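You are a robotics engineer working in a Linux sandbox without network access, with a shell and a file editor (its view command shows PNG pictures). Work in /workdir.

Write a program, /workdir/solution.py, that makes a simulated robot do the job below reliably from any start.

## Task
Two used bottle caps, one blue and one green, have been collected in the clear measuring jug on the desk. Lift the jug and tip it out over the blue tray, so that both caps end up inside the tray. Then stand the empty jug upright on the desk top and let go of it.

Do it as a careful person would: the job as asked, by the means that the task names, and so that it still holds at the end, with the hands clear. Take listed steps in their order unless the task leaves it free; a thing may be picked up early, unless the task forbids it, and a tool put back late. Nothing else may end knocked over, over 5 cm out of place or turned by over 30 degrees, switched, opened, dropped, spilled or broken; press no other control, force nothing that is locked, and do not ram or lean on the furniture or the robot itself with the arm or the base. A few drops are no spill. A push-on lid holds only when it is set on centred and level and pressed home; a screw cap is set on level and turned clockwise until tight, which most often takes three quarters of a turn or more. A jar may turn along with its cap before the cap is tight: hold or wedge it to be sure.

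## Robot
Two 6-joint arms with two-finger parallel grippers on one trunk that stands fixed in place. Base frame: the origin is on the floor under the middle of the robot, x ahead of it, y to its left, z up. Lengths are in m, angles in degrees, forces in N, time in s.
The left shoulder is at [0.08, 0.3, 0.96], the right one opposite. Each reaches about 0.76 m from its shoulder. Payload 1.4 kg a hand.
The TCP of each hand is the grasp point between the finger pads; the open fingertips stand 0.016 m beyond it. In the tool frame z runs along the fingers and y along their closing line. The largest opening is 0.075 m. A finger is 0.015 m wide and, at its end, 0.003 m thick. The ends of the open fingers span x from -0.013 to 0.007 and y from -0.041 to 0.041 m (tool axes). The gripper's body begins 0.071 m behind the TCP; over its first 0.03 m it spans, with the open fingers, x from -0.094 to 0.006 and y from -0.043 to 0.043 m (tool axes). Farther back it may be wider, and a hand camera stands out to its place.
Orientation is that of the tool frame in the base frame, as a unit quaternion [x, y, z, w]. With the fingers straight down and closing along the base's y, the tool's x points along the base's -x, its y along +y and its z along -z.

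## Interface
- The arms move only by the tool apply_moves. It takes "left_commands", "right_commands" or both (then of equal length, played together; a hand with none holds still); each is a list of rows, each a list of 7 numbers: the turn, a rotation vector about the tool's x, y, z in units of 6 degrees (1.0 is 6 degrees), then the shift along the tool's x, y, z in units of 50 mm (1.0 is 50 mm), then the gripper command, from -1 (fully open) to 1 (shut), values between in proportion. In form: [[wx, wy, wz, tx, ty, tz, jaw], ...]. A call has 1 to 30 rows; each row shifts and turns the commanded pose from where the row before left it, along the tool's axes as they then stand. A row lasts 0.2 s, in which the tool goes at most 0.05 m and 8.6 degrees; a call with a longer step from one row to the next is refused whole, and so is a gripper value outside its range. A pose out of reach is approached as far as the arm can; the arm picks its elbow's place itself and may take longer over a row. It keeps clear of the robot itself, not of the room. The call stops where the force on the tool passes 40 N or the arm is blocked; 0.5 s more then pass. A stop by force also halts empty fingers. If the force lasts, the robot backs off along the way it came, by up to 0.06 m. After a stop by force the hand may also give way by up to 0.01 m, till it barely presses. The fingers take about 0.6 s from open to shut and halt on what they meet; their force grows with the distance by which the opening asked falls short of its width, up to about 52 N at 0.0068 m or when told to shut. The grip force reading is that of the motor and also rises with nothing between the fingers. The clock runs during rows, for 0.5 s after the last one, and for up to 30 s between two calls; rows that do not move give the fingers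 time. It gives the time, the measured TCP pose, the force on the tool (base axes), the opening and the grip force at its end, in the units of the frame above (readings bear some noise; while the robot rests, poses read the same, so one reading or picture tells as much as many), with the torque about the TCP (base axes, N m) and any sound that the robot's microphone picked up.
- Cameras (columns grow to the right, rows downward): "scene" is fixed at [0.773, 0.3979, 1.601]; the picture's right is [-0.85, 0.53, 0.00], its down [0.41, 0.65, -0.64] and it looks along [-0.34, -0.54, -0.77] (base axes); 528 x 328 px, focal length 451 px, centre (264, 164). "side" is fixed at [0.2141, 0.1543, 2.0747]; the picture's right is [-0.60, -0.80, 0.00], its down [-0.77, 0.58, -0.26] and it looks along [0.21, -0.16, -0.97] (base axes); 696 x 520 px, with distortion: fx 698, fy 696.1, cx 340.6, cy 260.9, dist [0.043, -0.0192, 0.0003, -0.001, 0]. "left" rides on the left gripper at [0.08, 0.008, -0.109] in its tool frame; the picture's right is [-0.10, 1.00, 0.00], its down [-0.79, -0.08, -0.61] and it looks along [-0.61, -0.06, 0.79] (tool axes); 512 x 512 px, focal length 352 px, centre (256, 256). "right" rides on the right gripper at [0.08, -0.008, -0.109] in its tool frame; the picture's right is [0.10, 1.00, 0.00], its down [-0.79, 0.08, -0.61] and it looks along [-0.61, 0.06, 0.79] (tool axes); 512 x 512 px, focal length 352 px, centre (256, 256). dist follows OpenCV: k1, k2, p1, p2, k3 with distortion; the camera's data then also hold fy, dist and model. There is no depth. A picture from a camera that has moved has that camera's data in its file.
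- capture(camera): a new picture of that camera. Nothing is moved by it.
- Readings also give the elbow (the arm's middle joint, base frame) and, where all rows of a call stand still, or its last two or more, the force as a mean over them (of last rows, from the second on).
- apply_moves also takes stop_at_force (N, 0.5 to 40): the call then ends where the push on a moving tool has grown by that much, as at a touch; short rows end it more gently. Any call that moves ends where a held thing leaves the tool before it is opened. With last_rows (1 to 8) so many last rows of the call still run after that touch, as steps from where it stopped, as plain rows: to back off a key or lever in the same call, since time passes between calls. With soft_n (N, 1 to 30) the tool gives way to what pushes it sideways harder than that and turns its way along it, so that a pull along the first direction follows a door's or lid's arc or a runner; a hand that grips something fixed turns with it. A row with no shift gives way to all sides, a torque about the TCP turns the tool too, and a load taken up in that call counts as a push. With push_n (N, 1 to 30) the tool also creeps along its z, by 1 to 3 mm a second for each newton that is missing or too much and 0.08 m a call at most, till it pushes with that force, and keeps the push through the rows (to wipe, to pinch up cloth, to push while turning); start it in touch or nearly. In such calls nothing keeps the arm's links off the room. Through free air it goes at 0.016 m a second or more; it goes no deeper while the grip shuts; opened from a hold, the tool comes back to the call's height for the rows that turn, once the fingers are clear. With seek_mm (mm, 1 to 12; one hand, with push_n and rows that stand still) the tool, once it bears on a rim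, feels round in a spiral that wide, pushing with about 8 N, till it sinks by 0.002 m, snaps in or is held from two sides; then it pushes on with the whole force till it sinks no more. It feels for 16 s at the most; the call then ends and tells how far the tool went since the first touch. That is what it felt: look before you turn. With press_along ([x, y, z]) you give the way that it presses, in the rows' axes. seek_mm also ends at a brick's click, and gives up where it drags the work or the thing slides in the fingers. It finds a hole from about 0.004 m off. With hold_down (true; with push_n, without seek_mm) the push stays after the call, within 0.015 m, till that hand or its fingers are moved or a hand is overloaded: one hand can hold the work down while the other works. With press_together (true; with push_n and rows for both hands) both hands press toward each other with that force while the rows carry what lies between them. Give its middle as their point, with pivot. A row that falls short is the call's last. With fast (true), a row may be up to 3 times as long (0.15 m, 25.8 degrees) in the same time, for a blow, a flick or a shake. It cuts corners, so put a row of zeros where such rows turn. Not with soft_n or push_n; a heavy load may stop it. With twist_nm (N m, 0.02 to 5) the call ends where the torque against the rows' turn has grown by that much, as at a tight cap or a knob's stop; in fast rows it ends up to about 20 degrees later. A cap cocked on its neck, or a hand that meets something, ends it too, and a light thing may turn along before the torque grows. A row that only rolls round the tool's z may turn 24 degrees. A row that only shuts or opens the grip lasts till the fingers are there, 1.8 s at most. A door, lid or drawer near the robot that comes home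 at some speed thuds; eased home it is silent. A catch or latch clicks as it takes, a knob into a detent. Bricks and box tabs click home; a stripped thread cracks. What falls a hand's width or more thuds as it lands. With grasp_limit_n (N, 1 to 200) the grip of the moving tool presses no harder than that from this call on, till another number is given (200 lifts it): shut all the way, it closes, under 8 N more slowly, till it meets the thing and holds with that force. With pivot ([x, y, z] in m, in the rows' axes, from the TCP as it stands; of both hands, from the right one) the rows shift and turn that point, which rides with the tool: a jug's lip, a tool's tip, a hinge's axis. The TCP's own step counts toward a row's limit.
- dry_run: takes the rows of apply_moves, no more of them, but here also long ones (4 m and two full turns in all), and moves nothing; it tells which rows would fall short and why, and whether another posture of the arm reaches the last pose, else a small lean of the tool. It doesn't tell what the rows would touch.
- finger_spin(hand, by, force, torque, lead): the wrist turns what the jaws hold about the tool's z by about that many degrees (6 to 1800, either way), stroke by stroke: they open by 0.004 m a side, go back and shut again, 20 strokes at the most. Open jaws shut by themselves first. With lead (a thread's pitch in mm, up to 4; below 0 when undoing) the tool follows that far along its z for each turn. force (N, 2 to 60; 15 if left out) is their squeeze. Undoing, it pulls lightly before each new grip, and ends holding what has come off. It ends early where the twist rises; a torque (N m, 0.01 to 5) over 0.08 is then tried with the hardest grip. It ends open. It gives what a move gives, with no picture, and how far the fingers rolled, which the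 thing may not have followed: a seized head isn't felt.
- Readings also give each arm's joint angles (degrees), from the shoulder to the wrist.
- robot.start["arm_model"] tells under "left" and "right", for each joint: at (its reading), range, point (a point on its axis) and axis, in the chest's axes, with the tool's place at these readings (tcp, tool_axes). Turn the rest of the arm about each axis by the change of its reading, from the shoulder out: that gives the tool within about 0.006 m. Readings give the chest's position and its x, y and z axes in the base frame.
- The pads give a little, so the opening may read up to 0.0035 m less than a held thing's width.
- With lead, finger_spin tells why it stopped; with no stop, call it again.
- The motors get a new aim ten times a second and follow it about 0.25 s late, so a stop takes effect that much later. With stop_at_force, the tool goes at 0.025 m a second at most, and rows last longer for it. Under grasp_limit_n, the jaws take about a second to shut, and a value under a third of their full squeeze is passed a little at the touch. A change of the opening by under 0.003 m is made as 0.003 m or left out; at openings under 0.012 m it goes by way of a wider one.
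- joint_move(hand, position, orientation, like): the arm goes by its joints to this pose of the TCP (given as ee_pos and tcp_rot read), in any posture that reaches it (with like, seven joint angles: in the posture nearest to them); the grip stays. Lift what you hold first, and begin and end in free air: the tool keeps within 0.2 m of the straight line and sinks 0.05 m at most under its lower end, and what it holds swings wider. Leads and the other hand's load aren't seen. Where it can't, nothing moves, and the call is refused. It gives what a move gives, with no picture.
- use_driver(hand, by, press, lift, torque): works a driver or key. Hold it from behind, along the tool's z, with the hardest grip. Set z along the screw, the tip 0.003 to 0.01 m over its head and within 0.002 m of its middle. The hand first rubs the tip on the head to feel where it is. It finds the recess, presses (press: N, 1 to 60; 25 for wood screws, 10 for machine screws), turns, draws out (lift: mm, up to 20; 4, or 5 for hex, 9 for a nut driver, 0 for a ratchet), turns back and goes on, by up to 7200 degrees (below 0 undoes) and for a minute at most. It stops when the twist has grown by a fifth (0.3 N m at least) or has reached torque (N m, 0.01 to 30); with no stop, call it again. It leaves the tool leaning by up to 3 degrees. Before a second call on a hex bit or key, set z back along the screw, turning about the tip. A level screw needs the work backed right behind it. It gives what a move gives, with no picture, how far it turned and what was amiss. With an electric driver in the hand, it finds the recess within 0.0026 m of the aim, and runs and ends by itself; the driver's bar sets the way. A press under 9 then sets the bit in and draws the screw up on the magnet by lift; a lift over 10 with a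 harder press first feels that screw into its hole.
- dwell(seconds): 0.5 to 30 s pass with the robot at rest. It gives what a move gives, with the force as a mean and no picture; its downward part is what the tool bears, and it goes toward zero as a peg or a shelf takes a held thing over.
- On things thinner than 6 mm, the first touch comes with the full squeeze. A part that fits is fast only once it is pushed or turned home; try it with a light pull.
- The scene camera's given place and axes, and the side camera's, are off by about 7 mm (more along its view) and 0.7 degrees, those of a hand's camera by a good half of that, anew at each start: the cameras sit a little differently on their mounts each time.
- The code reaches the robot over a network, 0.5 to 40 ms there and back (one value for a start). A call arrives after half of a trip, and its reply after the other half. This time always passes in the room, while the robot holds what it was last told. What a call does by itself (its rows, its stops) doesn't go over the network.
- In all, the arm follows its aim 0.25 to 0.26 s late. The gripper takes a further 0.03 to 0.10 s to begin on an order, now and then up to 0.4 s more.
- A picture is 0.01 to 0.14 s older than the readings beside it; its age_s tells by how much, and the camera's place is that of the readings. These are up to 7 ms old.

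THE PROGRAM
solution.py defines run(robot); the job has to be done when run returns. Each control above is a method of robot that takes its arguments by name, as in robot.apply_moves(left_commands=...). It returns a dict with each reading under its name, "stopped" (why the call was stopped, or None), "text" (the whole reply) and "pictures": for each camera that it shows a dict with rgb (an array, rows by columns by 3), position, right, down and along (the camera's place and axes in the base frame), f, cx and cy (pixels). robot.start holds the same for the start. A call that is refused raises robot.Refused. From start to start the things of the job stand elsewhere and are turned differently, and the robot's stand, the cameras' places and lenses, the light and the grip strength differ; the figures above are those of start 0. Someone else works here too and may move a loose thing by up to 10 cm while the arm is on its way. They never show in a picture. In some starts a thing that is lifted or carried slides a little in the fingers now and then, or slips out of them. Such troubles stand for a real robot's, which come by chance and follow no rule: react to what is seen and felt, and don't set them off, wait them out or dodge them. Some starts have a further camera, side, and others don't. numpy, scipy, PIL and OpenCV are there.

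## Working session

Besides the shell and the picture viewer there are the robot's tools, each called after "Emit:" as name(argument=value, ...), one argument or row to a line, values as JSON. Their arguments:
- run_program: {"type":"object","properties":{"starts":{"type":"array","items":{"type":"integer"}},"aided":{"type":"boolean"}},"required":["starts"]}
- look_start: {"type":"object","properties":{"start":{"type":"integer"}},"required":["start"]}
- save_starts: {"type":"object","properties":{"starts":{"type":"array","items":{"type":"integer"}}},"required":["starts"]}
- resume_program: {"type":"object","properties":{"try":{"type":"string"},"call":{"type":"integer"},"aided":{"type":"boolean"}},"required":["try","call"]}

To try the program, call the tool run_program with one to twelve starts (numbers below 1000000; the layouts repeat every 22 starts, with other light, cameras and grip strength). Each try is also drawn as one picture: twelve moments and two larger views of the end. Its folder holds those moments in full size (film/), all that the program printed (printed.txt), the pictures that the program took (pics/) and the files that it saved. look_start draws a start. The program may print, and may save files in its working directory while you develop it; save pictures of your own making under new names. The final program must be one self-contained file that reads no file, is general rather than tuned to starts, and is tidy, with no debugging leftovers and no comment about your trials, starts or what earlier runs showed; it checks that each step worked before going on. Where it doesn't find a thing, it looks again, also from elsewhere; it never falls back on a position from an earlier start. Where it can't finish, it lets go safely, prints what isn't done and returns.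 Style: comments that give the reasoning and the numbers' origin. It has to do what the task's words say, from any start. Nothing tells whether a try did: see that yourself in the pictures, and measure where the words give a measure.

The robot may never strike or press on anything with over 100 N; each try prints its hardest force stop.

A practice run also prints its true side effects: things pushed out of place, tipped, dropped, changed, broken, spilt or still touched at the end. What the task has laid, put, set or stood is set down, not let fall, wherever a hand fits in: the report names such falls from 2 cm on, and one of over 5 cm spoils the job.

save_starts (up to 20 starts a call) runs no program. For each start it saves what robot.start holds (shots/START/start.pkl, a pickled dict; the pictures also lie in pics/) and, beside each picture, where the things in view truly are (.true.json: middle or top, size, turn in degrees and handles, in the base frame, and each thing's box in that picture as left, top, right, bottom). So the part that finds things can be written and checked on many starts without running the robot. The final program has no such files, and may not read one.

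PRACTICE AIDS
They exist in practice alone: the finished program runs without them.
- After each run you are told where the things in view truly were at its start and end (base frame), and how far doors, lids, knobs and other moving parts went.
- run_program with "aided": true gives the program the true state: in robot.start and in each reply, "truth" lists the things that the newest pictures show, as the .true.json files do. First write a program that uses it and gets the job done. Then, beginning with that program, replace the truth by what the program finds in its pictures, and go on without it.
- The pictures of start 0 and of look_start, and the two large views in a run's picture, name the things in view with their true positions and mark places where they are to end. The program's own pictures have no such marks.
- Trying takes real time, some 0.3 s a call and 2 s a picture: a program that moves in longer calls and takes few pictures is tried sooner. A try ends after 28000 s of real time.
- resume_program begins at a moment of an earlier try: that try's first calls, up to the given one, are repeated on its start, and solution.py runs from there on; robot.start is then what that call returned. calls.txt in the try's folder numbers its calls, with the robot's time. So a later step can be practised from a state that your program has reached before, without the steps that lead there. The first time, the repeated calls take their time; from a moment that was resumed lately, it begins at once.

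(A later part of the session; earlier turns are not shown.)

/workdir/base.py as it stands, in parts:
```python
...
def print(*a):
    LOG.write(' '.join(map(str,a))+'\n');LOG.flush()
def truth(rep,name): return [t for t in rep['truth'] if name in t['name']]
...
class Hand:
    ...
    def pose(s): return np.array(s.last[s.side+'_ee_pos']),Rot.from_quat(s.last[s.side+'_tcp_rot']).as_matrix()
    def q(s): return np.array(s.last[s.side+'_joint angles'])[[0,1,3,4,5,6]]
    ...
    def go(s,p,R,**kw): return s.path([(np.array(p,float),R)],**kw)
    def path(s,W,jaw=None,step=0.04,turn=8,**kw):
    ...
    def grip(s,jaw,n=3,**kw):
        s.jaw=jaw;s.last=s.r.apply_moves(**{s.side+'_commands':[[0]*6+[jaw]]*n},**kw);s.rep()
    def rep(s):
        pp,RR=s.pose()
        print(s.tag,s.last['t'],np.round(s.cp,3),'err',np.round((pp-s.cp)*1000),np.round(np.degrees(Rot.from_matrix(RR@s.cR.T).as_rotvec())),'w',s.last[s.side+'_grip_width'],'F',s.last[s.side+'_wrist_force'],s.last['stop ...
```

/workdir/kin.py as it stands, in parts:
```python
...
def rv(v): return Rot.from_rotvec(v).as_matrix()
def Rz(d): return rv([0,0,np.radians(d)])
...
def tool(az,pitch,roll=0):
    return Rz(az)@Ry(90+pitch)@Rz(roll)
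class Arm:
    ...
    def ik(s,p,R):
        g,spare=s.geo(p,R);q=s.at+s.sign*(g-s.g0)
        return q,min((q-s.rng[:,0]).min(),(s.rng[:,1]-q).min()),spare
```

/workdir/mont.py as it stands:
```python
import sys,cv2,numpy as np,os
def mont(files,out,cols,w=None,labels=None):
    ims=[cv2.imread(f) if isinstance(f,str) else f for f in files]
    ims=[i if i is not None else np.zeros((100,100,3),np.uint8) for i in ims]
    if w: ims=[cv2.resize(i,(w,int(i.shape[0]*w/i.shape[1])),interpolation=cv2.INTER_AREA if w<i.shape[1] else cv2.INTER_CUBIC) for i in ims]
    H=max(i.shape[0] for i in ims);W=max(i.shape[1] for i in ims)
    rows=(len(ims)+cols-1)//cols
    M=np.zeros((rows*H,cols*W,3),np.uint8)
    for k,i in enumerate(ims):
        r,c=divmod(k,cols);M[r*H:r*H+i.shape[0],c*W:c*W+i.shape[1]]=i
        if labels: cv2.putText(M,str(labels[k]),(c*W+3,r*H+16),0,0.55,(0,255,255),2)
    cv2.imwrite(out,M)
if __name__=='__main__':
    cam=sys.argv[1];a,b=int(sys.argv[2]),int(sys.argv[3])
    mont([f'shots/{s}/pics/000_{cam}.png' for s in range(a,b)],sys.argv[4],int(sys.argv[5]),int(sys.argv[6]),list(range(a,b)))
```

View /workdir/runs/007_start2/film.png

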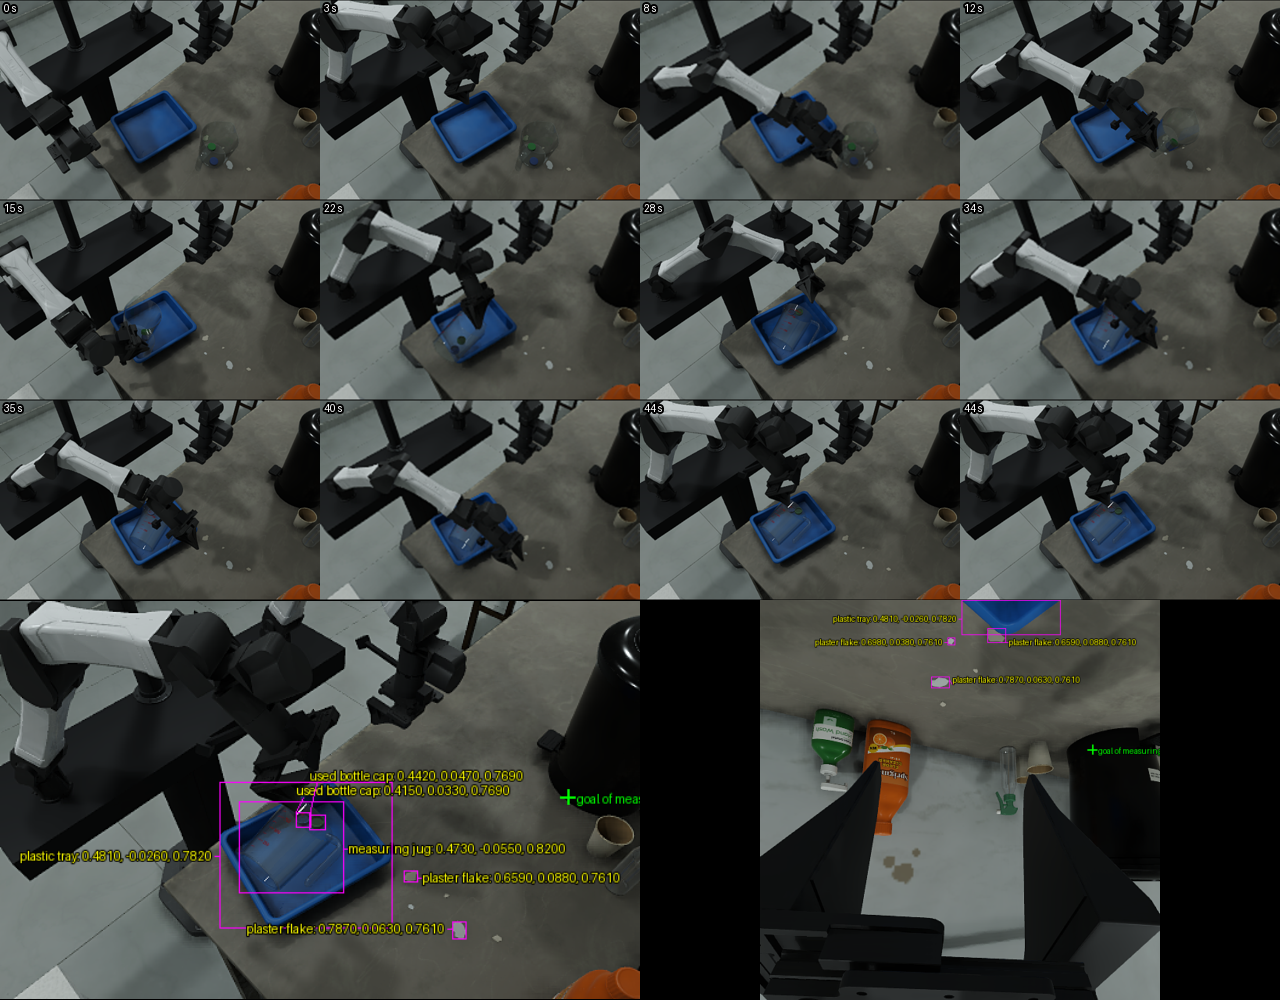

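```bash
cd /workdir
cat > lg.py <<'E'
import pickle,sys,glob,cv2
from mont import mont
def load(d): return pickle.load(open(glob.glob(f'runs/{d}')[0]+'/log.pkl','rb'))
if __name__=='__main__':
    ims=[];lab=[]
    for d in sys.argv[1].split(','):
        for e in load(d):
            if e['tag'] in sys.argv[2].split(',') and e['cam'] in sys.argv[3].split(','): ims.append(e['pic']['rgb'][...,::-1].copy());lab.append(d[-7:]+' '+e['tag'])
    mont(ims,'v/a.png',int(sys.argv[4]),int(sys.argv[5]),lab)
E
python3 lg.py 007_start2,007_start21,007_start13 in,shut,lift,ret right 4 400
```

```text
(no output)
```

View /workdir/v/a.png

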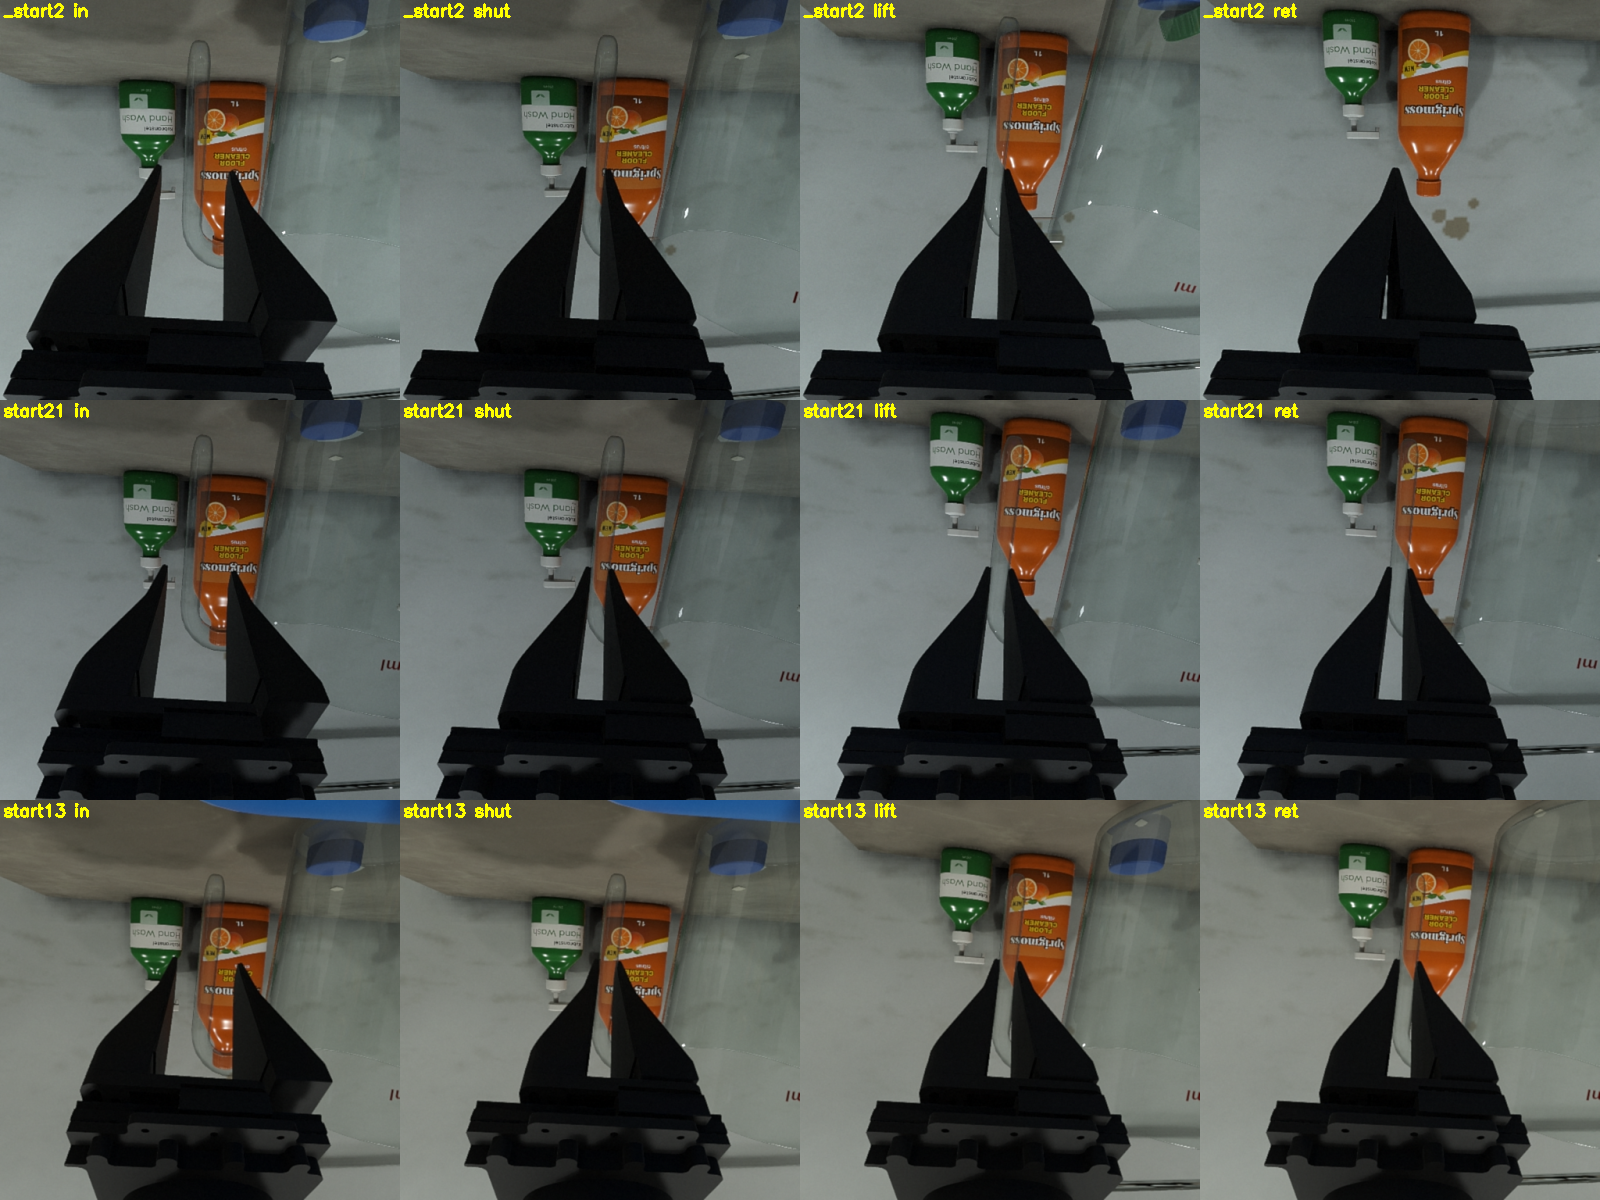

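```bash
cd /workdir
cat > t5.py <<'E'
import json,pickle
def run(robot):
    h=Hand(robot,'right');a=h.arm;log=[]
    def cap(*cams):
        for c in cams:
            if c in robot.start['pictures']:
                r=robot.capture(camera=c);log.append(dict(tag=h.tag,cam=c,pic=r['pictures'][c],truth=r['truth'],pose=h.pose(),w=h.last['right_grip_width'],q=h.q()))
                pickle.dump(log,open('log.pkl','wb'))
                h.last['truth']=r['truth']
    J=truth(h.last,'jug')[0];g=np.array(J['handles'][0]);g[2]=.872;az=J['yaw']+90+45
    p=g+.004*Rz(az)[:,0]
    for th in range(30,5,-1):
        if a.ik(p,tool(az,th))[2]>.01: break
    print('pitch',th)
    f=Rz(az)[:,0];R=tool(az,th)
    h.tag='pre';h.path([(h.pose()[0]+[0,0,.1],h.pose()[1]),(p-.1*f+[0,0,.05],tool(az,th+15))]);cap('right')
    h.go(p-.05*f+[0,0,.01],R,jaw=-.3);h.go(p-.05*f+[0,0,.01],R);cap('right')
    h.tag='in';h.go(p,R,step=.01);h.go(p,R);cap('right')
    h.tag='shut'
    for j in (0,.15,.3,.4,.5,1): h.grip(j,1)
    cap('right')
    up=p-.02*f+[0,0,.09]
    h.tag='lift';h.go(up,R,step=.02);h.go(up,R);cap('right','scene')
    P=np.array([.5,-.1,1.02])
    h.tag='carry';h.go(P,tool(20,th));cap('right')
    h.tag='roll';h.go(P,tool(20,th,-60));h.go(P,tool(20,th,60));h.go(P,tool(20,th));cap('right')
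    h.tag='shake'
    for k in range(3):
        h.last=robot.apply_moves(right_commands=[[0,0,0,1,0,0,1],[0,0,0,-1,0,0,1]]*5);h.rep()
    cap('right')
E
cat kin.py base.py t5.py > solution.py
```

```text
(no output)
```

Emit:
run_program(
  starts=[2,13],
  aided=true,
)

```text
start 2: the program ran to its end; ended at 32 s after 29 calls; force stops 0; side effects: jug is still touched; picture: runs/008_start2/film.png
truly, at the start (base frame, m): measuring jug middle [0.721, 0.036, 0.833], turned -90.0 degrees; plastic tray middle [0.482, -0.022, 0.782], turned 77.0 degrees; used bottle cap middle [0.74, 0.03, 0.77], turned -90.0 degrees; used bottle cap middle [0.7, 0.07, 0.771], turned -90.0 degrees; grey desk top [0.78, 0.5, 0.76], turned -90.0 degrees; plaster flake middle [0.659, 0.088, 0.761], turned -90.0 degrees; plaster flake middle [0.698, 0.038, 0.76], turned -13.0 degrees; kitchen scale tare button middle [0.604, -0.675, 0.929], slid to -0.0 (shut 0.0, open 0.002); kitchen scale middle [0.69, -0.62, 0.919], turned -90.0 degrees
truly, at the end (base frame, m): measuring jug middle [0.477, -0.02, 0.974], turned -71.0 degrees; plastic tray middle [0.455, -0.025, 0.782], turned 83.0 degrees; used bottle cap middle [0.491, -0.012, 0.907], turned -106.0 degrees; used bottle cap middle [0.475, -0.037, 0.912], turned 63.0 degrees; grey desk top [0.78, 0.5, 0.76], turned -90.0 degrees; plaster flake middle [0.659, 0.088, 0.761], turned -90.0 degrees; plaster flake middle [0.717, 0.034, 0.761], turned 178.0 degrees; plaster flake middle [0.787, 0.063, 0.761], turned 141.0 degrees
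truly, parts that move: kitchen scale tare button slides from 0 (shut) to 2 (open) mm: -0 at the start, -0 to -0 on the way, -0 at the end; hand soap bottle pump slides from 0 (shut) to 13 (open) mm: -0 at the start, -0 to -0 on the way, -0 at the end

start 13: the program ran to its end; ended at 33 s after 29 calls; force stops 0; side effects: none; picture: runs/008_start13/film.png
truly, at the start (base frame, m): measuring jug middle [0.671, -0.014, 0.833], turned -90.0 degrees; plastic tray middle [0.453, 0.001, 0.782], turned -84.0 degrees; used bottle cap middle [0.69, -0.02, 0.77], turned -90.0 degrees; used bottle cap middle [0.65, 0.02, 0.771], turned -90.0 degrees; grey desk top [0.73, 0.45, 0.76], turned -90.0 degrees; plaster flake middle [0.609, 0.038, 0.761], turned -90.0 degrees; desk bin pedal middle [0.699, 0.52, 0.789], turned to -0.0 degrees (shut 0.0, open 10.0); plaster flake middle [0.682, 0.053, 0.761], turned 64.0 degrees; plaster flake middle [0.648, -0.012, 0.76], turned -13.0 degrees; pedal bin middle [0.765, 0.52, 0.916], turned -90.0 degrees
truly, at the end (base frame, m): measuring jug middle [0.662, -0.012, 0.833], turned -61.0 degrees; plastic tray middle [0.453, 0.001, 0.782], turned -84.0 degrees; used bottle cap middle [0.684, -0.007, 0.77], turned -65.0 degrees; used bottle cap middle [0.65, 0.0, 0.771], turned -48.0 degrees; grey desk top [0.73, 0.45, 0.76], turned -90.0 degrees; plaster flake middle [0.648, -0.012, 0.76], turned -12.0 degrees; plaster flake middle [0.609, 0.038, 0.761], turned -90.0 degrees; plaster flake middle [0.682, 0.053, 0.761], turned 64.0 degrees; plaster flake middle [0.737, 0.013, 0.761], turned 141.0 degrees; desk bin pedal middle [0.699, 0.52, 0.789], turned to -0.0 degrees (shut 0.0, open 10.0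); plaster flake middle [0.795, 0.047, 0.761], turned -142.0 degrees; pedal bin middle [0.765, 0.52, 0.916], turned -90.0 degrees; lid middle [0.94, -0.02, 0.999], turned -90.0 degrees
truly, parts that move: desk bin pedal turns from 0 (shut) to 10 (open) degrees: -0 at the start, -0 to -0 on the way, -0 at the end; hand soap bottle pump slides from 0 (shut) to 13 (open) mm: -0 at the start, -0 to -0 on the way, -0 at the end
```

```bash
cd /workdir; for d in runs/008*; do sed 's/ | ray [^|]*//; s/| cap.*//; s/ F \[[^]]*\]//' $d/trace.txt; done; python3 lg.py 008_start2,008_start13 in,shut,lift,shake right 4 400
```

```text
pitch 30
pre 2.8 [ 0.603 -0.163  0.922] err [-1. -3.  3.] [-0.  0. -1.] w 0.075   ## jug [0.671, -0.014, 0.833] y-90 t1
pre 3.7 [ 0.638 -0.128  0.882] err [6. 1. 5.] [ 0. -1.  0.] w 0.0491   ## jug [0.671, -0.014, 0.833] y-90 t1
pre 4.5 [ 0.638 -0.128  0.882] err [-2.  1. -7.] [0. 1. 0.] w 0.0491   ## jug [0.671, -0.014, 0.833] y-90 t1
in 6.2 [ 0.674 -0.092  0.872] err [-4.  0.  6.] [ 0. -1.  1.] w 0.0491   ## jug [0.671, -0.014, 0.833] y-89 t1
in 6.9 [ 0.674 -0.092  0.872] err [ 0.  1. -0.] [ 0. -0.  0.] w 0.0491   ## jug [0.673, -0.015, 0.833] y-88 t1
shut 7.9 [ 0.674 -0.092  0.872] err [0. 1. 0.] [ 0.  0. -0.] w 0.037   ## jug [0.674, -0.019, 0.833] y-83 t1
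shut 8.6 [ 0.674 -0.092  0.872] err [0. 0. 0.] [ 0.  0. -0.] w 0.0319   ## jug [0.674, -0.019, 0.833] y-83 t1
shut 9.5 [ 0.674 -0.092  0.872] err [1. 0. 0.] [ 0.  0. -0.] w 0.0262   ## jug [0.675, -0.016, 0.834] y-85 t3
shut 10.9 [ 0.674 -0.092  0.872] err [ 1. -0. -1.] [-0.  0. -0.] w 0.0229   ## jug [0.673, -0.014, 0.834] y-81 t1
shut 12.4 [ 0.674 -0.092  0.872] err [ 1. -1. -1.] [-0.  0. -1.] w 0.0189   ## jug [0.662, -0.013, 0.833] y-61 t1
shut 13.3 [ 0.674 -0.092  0.872] err [ 1. -0. -1.] [-0.  0. -1.] w 0.0   ## jug [0.662, -0.012, 0.833] y-61 t1
lift 14.9 [ 0.66  -0.106  0.962] err [ -1.   4. -19.] [0. 2. 0.] w 0.0   ## jug [0.662, -0.012, 0.833] y-61 t1
lift 15.6 [ 0.66  -0.106  0.962] err [-0.  0.  3.] [-0.  0.  0.] w 0.0   ## jug [0.662, -0.012, 0.833] y-61 t1
carry 17.2 [ 0.5  -0.1   1.02] err [ 2. -2.  7.] [-0. -1.  0.] w 0.0   ## jug [0.662, -0.012, 0.833] y-61 t1
roll 19.3 [ 0.5  -0.1   1.02] err [-1. -1.  1.] [ 1.  0. -0.] w 0.0   ## jug [0.662, -0.012, 0.833] y-61 t1
roll 22.9 [ 0.5  -0.1   1.02] err [-1.  1. -4.] [-1.  0.  0.] w 0.0   ## jug [0.662, -0.012, 0.833] y-61 t1
roll 25.0 [ 0.5  -0.1   1.02] err [-1. -3.  4.] [ 1. -1. -0.] w 0.0   ## jug [0.662, -0.012, 0.833] y-61 t1
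shake 27.5 [ 0.5  -0.1   1.02] err [ 0. -2.  5.] [ 1. -1. -1.] w 0.0   ## jug [0.662, -0.012, 0.833] y-61 t1
shake 30.1 [ 0.5  -0.1   1.02] err [-0.  0.  9.] [ 1. -1. -0.] w 0.0   ## jug [0.662, -0.012, 0.833] y-61 t1
shake 32.6 [ 0.5  -0.1   1.02] err [-0. -3.  9.] [ 1. -1. -0.] w 0.0   ## jug [0.662, -0.012, 0.833] y-61 t1
pitch 22
pre 3.0 [ 0.653 -0.113  0.922] err [-3. -1.  3.] [-0.  0. -0.] w 0.075   ## jug [0.721, 0.036, 0.833] y-90 t1
pre 3.9 [ 0.688 -0.078  0.882] err [3. 0. 6.] [-0. -1. -0.] w 0.049   ## jug [0.721, 0.036, 0.833] y-90 t1
pre 4.6 [ 0.688 -0.078  0.882] err [-0.  1.  0.] [ 0. -0.  0.] w 0.049   ## jug [0.721, 0.036, 0.833] y-90 t1
in 6.3 [ 0.724 -0.042  0.872] err [-2. -1. -2.] [0. 0. 1.] w 0.049   ## jug [0.721, 0.036, 0.833] y-90 t1
in 7.1 [ 0.724 -0.042  0.872] err [-0.  0. -2.] [0. 0. 0.] w 0.049   ## jug [0.721, 0.036, 0.833] y-90 t1
shut 8.0 [ 0.724 -0.042  0.872] err [-0.  2. -1.] [0. 0. 0.] w 0.038   ## jug [0.721, 0.034, 0.833] y-89 t1
shut 8.7 [ 0.724 -0.042  0.872] err [-0.  1. -1.] [0. 0. 0.] w 0.032   ## jug [0.722, 0.033, 0.833] y-87 t1
shut 9.6 [ 0.724 -0.042  0.872] err [ 1.  1. -2.] [-0. -0. -0.] w 0.0266   ## jug [0.724, 0.033, 0.834] y-89 t2
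shut 10.8 [ 0.724 -0.042  0.872] err [ 1.  0. -1.] [-0. -0. -0.] w 0.0218 stopped in row 1 (right hand): the held thing left the tool; the commanded pose is now the measured one  ## jug [0.722, 0.036, 0.835] y-87 t3
shut 11.5 [ 0.724 -0.042  0.872] err [ 1. -1. -2.] [-0. -0. -1.] w 0.019   ## jug [0.722, 0.038, 0.838] y-89 t8
shut 12.6 [ 0.724 -0.042  0.872] err [ 1. -2. -3.] [-1. -0. -1.] w 0.0094   ## jug [0.666, 0.009, 0.839] y-41 t9
lift 14.2 [ 0.71  -0.056  0.962] err [ -3.  -1. -31.] [-1.  3. -0.] w 0.0094   ## jug [0.643, -0.001, 0.903] y-41 t12
lift 15.0 [ 0.71  -0.056  0.962] err [-2. -1.  1.] [ 0. -0. -0.] w 0.0094   ## jug [0.647, -0.001, 0.932] y-40 t9
carry 16.7 [ 0.5  -0.1   1.02] err [ 1. -9.  2.] [-0. -1.  1.] w 0.0094   ## jug [0.47, -0.034, 0.992] y-64 t8
roll 18.8 [ 0.5  -0.1   1.02] err [-3.  4.  8.] [ 1.  0. -0.] w 0.0094   ## jug [0.47, -0.087, 0.943] y-33 t54
roll 22.4 [ 0.5  -0.1   1.02] err [-1.  1. -9.] [-2.  1.  0.] w 0.0094   ## jug [0.506, -0.027, 1.06] y-97 t58
roll 24.5 [ 0.5  -0.1   1.02] err [-1. -3. -6.] [ 0.  1. -0.] w 0.0082   ## jug [0.481, -0.023, 0.98] y-70 t12
shake 27.0 [ 0.5  -0.1   1.02] err [ 0. -2. -2.] [ 0. -0. -0.] w 0.0082   ## jug [0.482, -0.022, 0.985] y-70 t11
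shake 29.5 [ 0.5  -0.1   1.02] err [ 0. -1. -2.] [ 0. -0. -0.] w 0.0077   ## jug [0.484, -0.018, 0.982] y-71 t12
shake 32.0 [ 0.5  -0.1   1.02] err [-6. -3. -9.] [ 0.  0. -0.] w 0.0077   ## jug [0.477, -0.02, 0.974] y-71 t12
```

View /workdir/v/a.png

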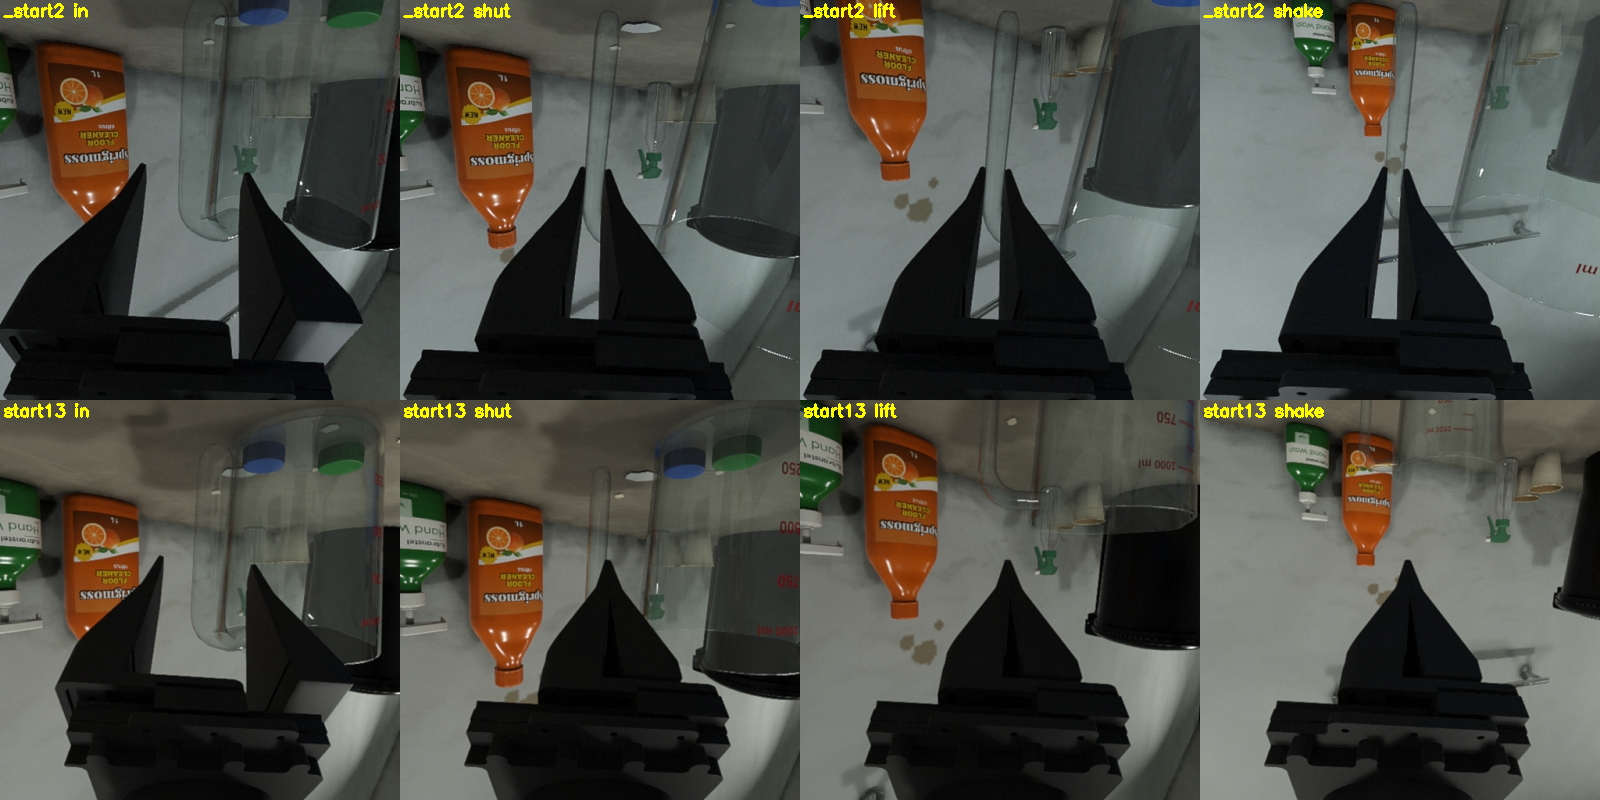

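```bash
cd /workdir
cat > vis.py <<'E'
import cv2
import numpy as np
from scipy.spatial.transform import Rotation as Rot
from kin import rv,Rz
DESK_Z=0.76
JUG_H,JUG_R0,JUG_R1,SPOUT=0.145,0.050,0.060,0.0725
BAR_X,BAR_FOOT,BAR_TOP,BEND,BAR_THICK,BAR_WIDE=0.0945,0.033,0.136,0.018,0.0105,0.020
TICK_Z=np.array([23.5,39.5,55,70,84.3,98.2,111.5,124.8])/1000
TICK_A=(-111.,-101.5,-94.)
def unit(v): return v/np.maximum(np.linalg.norm(v,axis=-1,keepdims=True),1e-9)
class View:
    BINS=12
    def __init__(s,pic):
        s.rgb=np.asarray(pic['rgb'],np.float32);s.pos=np.array(pic['position'],float)
        s.axes=Rot.from_matrix(np.array([pic['right'],pic['down'],pic['along']],float)).as_matrix()
        s.f=np.array([pic['f'],pic.get('fy',pic['f'])]);s.c=np.array([pic['cx'],pic['cy']])-0.5
        s.dist=np.array(pic.get('dist',np.zeros(5)),float);s.size=np.array(s.rgb.shape[1::-1]);s._maps=None
    def project(s,P):
        q=(P-s.pos)@s.axes.T;xy=q[...,:2]/np.maximum(q[...,2:],1e-3)
        if s.dist.any():
            k1,k2,p1,p2,k3=s.dist;x,y=xy[...,0],xy[...,1];r2=np.minimum(x*x+y*y,1);g=1+r2*(k1+r2*(k2+r2*k3))
            xy=np.stack([x*g+2*p1*x*y+p2*(r2+2*x*x),y*g+p1*(r2+2*y*y)+2*p2*x*y],-1)
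        return xy*s.f+s.c
    def rays(s,uv):
        uv=np.asarray(uv,float);K=np.array([[s.f[0],0,s.c[0]],[0,s.f[1],s.c[1]],[0,0,1]])
        xy=cv2.undistortPoints(uv.reshape(-1,1,2),K,s.dist).reshape(uv.shape)
        return np.concatenate([xy,np.ones_like(xy[...,:1])],-1)@s.axes
    def onto(s,uv,z):
        d=s.rays(uv);return s.pos+d*((z-s.pos[2])/np.minimum(d[...,2:],-1e-3))
    def maps(s):
        if s._maps is None:
            grey=s.rgb.mean(2);level=np.percentile(grey,70)
            lg=np.log(s.rgb+0.25*level)
            lum=lg.mean(2);tint=lg[...,2]-lg[...,0];red=lg[...,0]-lg[...,1:].mean(2)
            dark=cv2.blur(s.rgb.max(2),(3,3))<0.38*level
            dark=cv2.dilate(cv2.morphologyEx(dark.astype(np.uint8),cv2.MORPH_OPEN,np.ones((3,3))),np.ones((9,9)))>0
            x,y=np.meshgrid(*[np.arange(-12,13)]*2);out=np.zeros((2,s.BINS)+grey.shape,np.float32)
            def z(im,k):
                r=cv2.filter2D(im,-1,(k-k.mean()).astype(np.float32));return r/(1.48*np.median(np.abs(r[~dark][::7]))+1e-6)
            for b in range(s.BINS):
                a=np.pi*b/s.BINS;al=x*np.cos(a)+y*np.sin(a);ac=y*np.cos(a)-x*np.sin(a)
                g=np.exp(-al**2/(2*4.5**2)-ac**2/(2*1.0**2))
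                out[0,b]=z(lum,ac*g)**2+z(lum,(1-ac**2)*g)**2+0.5*z(tint,ac*np.exp(-al**2/(2*4.5**2)-ac**2/(2*1.5**2)))**2
                out[1,b]=np.maximum(z(red,(1-(ac/1.3)**2)*np.exp(-al**2/(2*3**2)-ac**2/(2*1.3**2))),0)**2
            out=np.log1p(out/4)
            for m in out:
                m-=cv2.blur(m.mean(0),(9,9))
            out=np.tanh(out/1.5);out[...,dark]=0
            out[...,[0,-1],:]=0;out[...,[0,-1]]=0
            s._maps=out.reshape(-1,*grey.shape);s.dark=dark
        return s._maps
def radius(z): return JUG_R0+(JUG_R1-JUG_R0)*z/JUG_H
def wall(a,z):
    a,z=np.broadcast_arrays(np.radians(a),z);return np.stack([radius(z)*np.cos(a),radius(z)*np.sin(a),z],-1)
def outline(eye):
    """points, tangents, part (0 body,1 handle/spout,2 ticks)"""
    L=[];rho=np.hypot(*eye[:2]);az=np.degrees(np.arctan2(eye[1],eye[0]))
    if rho>radius(eye[2]):
        d=np.degrees(np.arccos(radius(eye[2])/rho))
        L+=[(wall(az+k*d,np.linspace(.002,JUG_H-.002,29)),0) for k in(-1,1)]
    L.append((wall(np.linspace(-180,180,49),JUG_H),0))
    L.append((wall(az+np.linspace(-90,90,25),0.),0))
    b=np.radians(np.linspace(0,90,7))
    mid=np.r_[np.c_[np.full(16,BAR_X),np.linspace(BAR_FOOT+.006,BAR_TOP-BEND,17)[:-1]],np.c_[BAR_X-BEND+BEND*np.cos(b),BAR_TOP-BEND+BEND*np.sin(b)],np.c_[np.linspace(BAR_X-BEND,JUG_R1,4)[1:],np.full(3,BAR_TOP)]]
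    mid=np.insert(mid,1,0,axis=1);t=unit(np.gradient(mid,axis=0));m=unit(np.cross(t,mid-eye))
    semi=np.array([BAR_THICK,BAR_WIDE,BAR_THICK])/2
    off=semi*unit(m*semi)
    L+=[(mid+off,1),(mid-off,1)]
    e=unit(np.cross(m[0],mid[0]-eye));e*=-np.sign(e[2]);b=np.radians(np.linspace(20,160,6))[:,None]
    L.append((mid[0]+semi*unit((np.cos(b)*m[0]+np.sin(b)*e)*semi),1))
    if np.cos(np.radians(az-TICK_A[1]))*rho>radius(eye[2]):
        L+=[(wall(np.linspace(TICK_A[0],TICK_A[1+i%2],3+2*(i%2)),z),2) for i,z in enumerate(TICK_Z)]
    return (np.vstack([(p[1:]+p[:-1])/2 for p,_ in L]),np.vstack([np.diff(p,axis=0) for p,_ in L]),np.concatenate([np.full(len(p)-1,k) for p,k in L]))
def draw(v,p,R):
    P,T,part=outline((v.pos-p)@R);uv=v.project(P@R.T+p);d=v.project((P+T*.1)@R.T+p)-uv
    b=np.round(np.arctan2(d[:,1],d[:,0])/np.pi*v.BINS).astype(int)%v.BINS+v.BINS*(part==2)
    return P,uv,b,part
def lookup(M,b,uv):
    u=np.clip(uv[...,0],0,M.shape[2]-1.001);w=np.clip(uv[...,1],0,M.shape[1]-1.001);i=u.astype(int);j=w.astype(int);u=u-i;w=w-j
    return (M[b,j,i]*(1-u)+M[b,j,i+1]*u)*(1-w)+(M[b,j+1,i]*(1-u)+M[b,j+1,i+1]*u)*w
MID=np.array([0.02,0,0.075])
def refine(v,p,R,rng,size=1.,up=None):
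    M=v.maps();c=p+R@MID;dist=np.linalg.norm(c-v.pos);px=dist/v.f[0]
    ray=unit(c-v.pos);A=np.array([unit(np.cross(ray,v.axes[1])),v.axes[1],ray])
    C=np.diag((size*np.r_[1.5*px,1.5*px,.015*dist,.025,.025,.05])**2)
    for it in range(22):
        if it%4==0: P,_,b,part=draw(v,c-R@MID,R)
        x=rng.multivariate_normal(np.zeros(6),C,240);x[0]=0
        Rs=rv(x[:,3:])@R;cs=c+x[:,:3]@A
        sc=lookup(M,b,v.project((P-MID)@Rs.transpose(0,2,1)+cs[:,None])).mean(1)
        if up is not None: sc=sc-0.005*((Rs[:,:,2]-up)**2).sum(1)/0.07**2
        top=x[np.argsort(-sc)[:30]];m=top.mean(0);C=0.5*C+0.5*top.T@top/len(top)
        c=c+m[:3]@A;R=rv(m[3:])@R
    p=c-R@MID;P,uv,b,part=draw(v,p,R);val=lookup(M,b,uv)
    return val.mean(),p,R,[val[part==k].mean() if (part==k).any() else 0 for k in range(3)]
def shifts(M,b,uv,reach):
    acc=np.zeros((2*reach+1,)*2,np.float32);H,W=M.shape[1:]
    for k,(u,w) in zip(b,np.round(uv).astype(int)):
        u0,u1,w0,w1=max(u-reach,0),min(u+reach+1,W),max(w-reach,0),min(w+reach+1,H)
        if u0<u1 and w0<w1: acc[w0-w+reach:w1-w+reach,u0-u+reach:u1-u+reach]+=M[k,w0:w1,u0:u1]
    return acc
def locate(v,p,R,reach,depth,turn,lean=6,rng=np.random.default_rng(0)):
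    M=v.maps();c=p+R@MID;dist=np.linalg.norm(c-v.pos);ray=unit(c-v.pos)
    soft=np.array([cv2.GaussianBlur(cv2.dilate(m,np.ones((3,3))),(0,0),1) for m in M])
    n=int(reach/dist*v.f[0]);cands=[]
    step=5/(0.06/dist*v.f[0])*dist*.5
    for dd in np.linspace(-depth,depth,2*int(np.ceil(depth/step))+1):
        for roll in np.arange(-lean,lean+.1,2.):
            R1=rv(ray*np.radians(roll))@R;axis=c+ray*dd-R1[:,0]*MID[0]-R1[:,2]*MID[2]
            P,uv,b,part=draw(v,axis,R1);acc=shifts(soft,b[part==0],uv[part==0],n)
            peak=np.argwhere((acc>=cv2.dilate(acc,np.ones((5,5)))));peak=peak[np.argsort(-acc[tuple(peak.T)])[:40]]
            for yaw in np.arange(-turn,turn+.1,2.5):
                R2=R1@Rz(yaw);P,uv,b,part=draw(v,axis,R2);k=part>0;sh=peak[:,::-1]-n
                sc=(acc[tuple(peak.T)]+lookup(soft,b[k],uv[k]+sh[:,None]).sum(1))/len(P);i=sc.argmax()
                cands.append((sc[i],axis,R2,sh[i]))
    cands.sort(key=lambda t:-t[0]);res=[];seen=[]
    for sc,axis,R2,sh in cands:
        c=axis+R2@MID;r0=unit(c-v.pos);r1=unit(v.rays(v.project(c)+sh));p2=v.pos+r1*np.linalg.norm(c-v.pos)-R2@MID
        key=v.project(np.array([p2,p2+R2@[0,0,JUG_H],p2+R2@[BAR_X,0,.08]]))
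        if any(np.abs(key-k).max()<5 for k in seen): continue
        seen.append(key);res.append(refine(v,p2,R2,rng,up=R[:,2]))
        if len(res)==5: break
    return sorted(res,key=lambda t:-t[0])
def overlay(v,p,R,k=2,gain=1.5):
    im=cv2.resize(np.clip(v.rgb[...,::-1]*gain,0,255).astype(np.uint8),None,fx=k,fy=k,interpolation=cv2.INTER_CUBIC)
    P,uv,b,part=draw(v,p,R)
    for (u,w),q in zip(uv,part): cv2.circle(im,(int((u+.5)*k),int((w+.5)*k)),1,[(0,255,255),(255,0,255),(0,255,0)][q],-1)
    return im
def jugtruth(tr):
    J=[t for t in tr if 'jug' in t['name']][0];R=Rz(J['yaw']);return np.array(J['centre'])-R@[.014,0,.073],R
E
cat > tv.py <<'E'
import sys,time,glob,pickle
from vis import *
from mont import mont
np.set_printoptions(precision=1,suppress=True)
ims=[];lab=[];rng=np.random.default_rng(1)
for d in sorted(glob.glob(sys.argv[1])):
    for e in pickle.load(open(d+'/log.pkl','rb')):
        if e['tag'] in sys.argv[2].split(',') and e['cam']==sys.argv[3]:
            v=View(e['pic']);p,R=jugtruth(e['truth']);t=time.time()
            res=locate(v,p,R,*eval(sys.argv[4]));sc,p2,R2,parts=res[0]
            print(d[-8:],e['tag'],'%.2f'%sc,np.round(parts,2).tolist(),'dp',(p2-p)*1000,'dR',np.degrees(Rot.from_matrix(R2@R.T).as_rotvec()),[round(float(r[0]),2) for r in res[1:]],'%.1fs'%(time.time()-t))
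            im=overlay(v,p2,R2);u=np.clip(v.project(p2+R2@MID)*2,260,v.size*2-260).astype(int);ims.append(im[u[1]-260:u[1]+260,u[0]-260:u[0]+260]);lab.append(d[-8:]+e['tag'])
mont(ims,'v/a.png',4,400,lab)
E
python3 tv.py 'runs/007*' over right '(0.09,0.06,180)'
```

```text
7_start0 over 0.82 [0.76, 0.92, 0.94] dp [-3.2  5.5  8.2] dR [ 1.2 -0.7 -0.8] [0.82, 0.82, 0.82, 0.82] 6.8s
_start10 over 0.74 [0.69, 0.84, 0.8] dp [-1.8  0.6  3.8] dR [-1.3 -1.2  0.3] [0.74, 0.74, 0.74, 0.66] 8.6s
_start13 over 0.82 [0.76, 0.91, 0.95] dp [13.6 23.2  5.4] dR [ 0.9 -2.8  3.3] [0.82, 0.82, 0.74, 0.71] 6.7s
_start15 over 0.76 [0.71, 0.86, 0.85] dp [ 0.7 -5.4  4.6] dR [-1.1 -1.6  0.5] [0.76, 0.76, 0.76, 0.76] 7.3s
7_start2 over 0.76 [0.68, 0.9, 0.9] dp [-1.5 -7.8 -1.6] dR [-3.  -0.6  3.3] [0.76, 0.76, 0.76, 0.66] 7.8s
_start21 over 0.78 [0.72, 0.87, 0.88] dp [-4.4 -3.  -8.4] dR [-1.1  0.8  0.4] [0.78, 0.78, 0.78, 0.78] 9.6s
7_start4 over 0.76 [0.7, 0.83, 0.87] dp [ 1.9 15.3 13.5] dR [ 1.9 -1.3  1.4] [0.76, 0.76, 0.75, 0.69] 9.3s
7_start5 over 0.77 [0.7, 0.86, 0.95] dp [14.3  6.2 16.3] dR [-2.2 -3.9  3.2] [0.77, 0.68, 0.66, 0.66] 7.3s
7_start8 over 0.86 [0.8, 0.95, 0.94] dp [-6.8  9.2 -5.2] dR [ 1.8  1.6 -3.2] [0.86, 0.86, 0.68, 0.66] 11.2s
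7_start9 over 0.83 [0.78, 0.89, 0.93] dp [-3.9 11.9  5.2] dR [ 0.6 -1.   2.5] [0.83, 0.83, 0.83, 0.74] 9.5s
```

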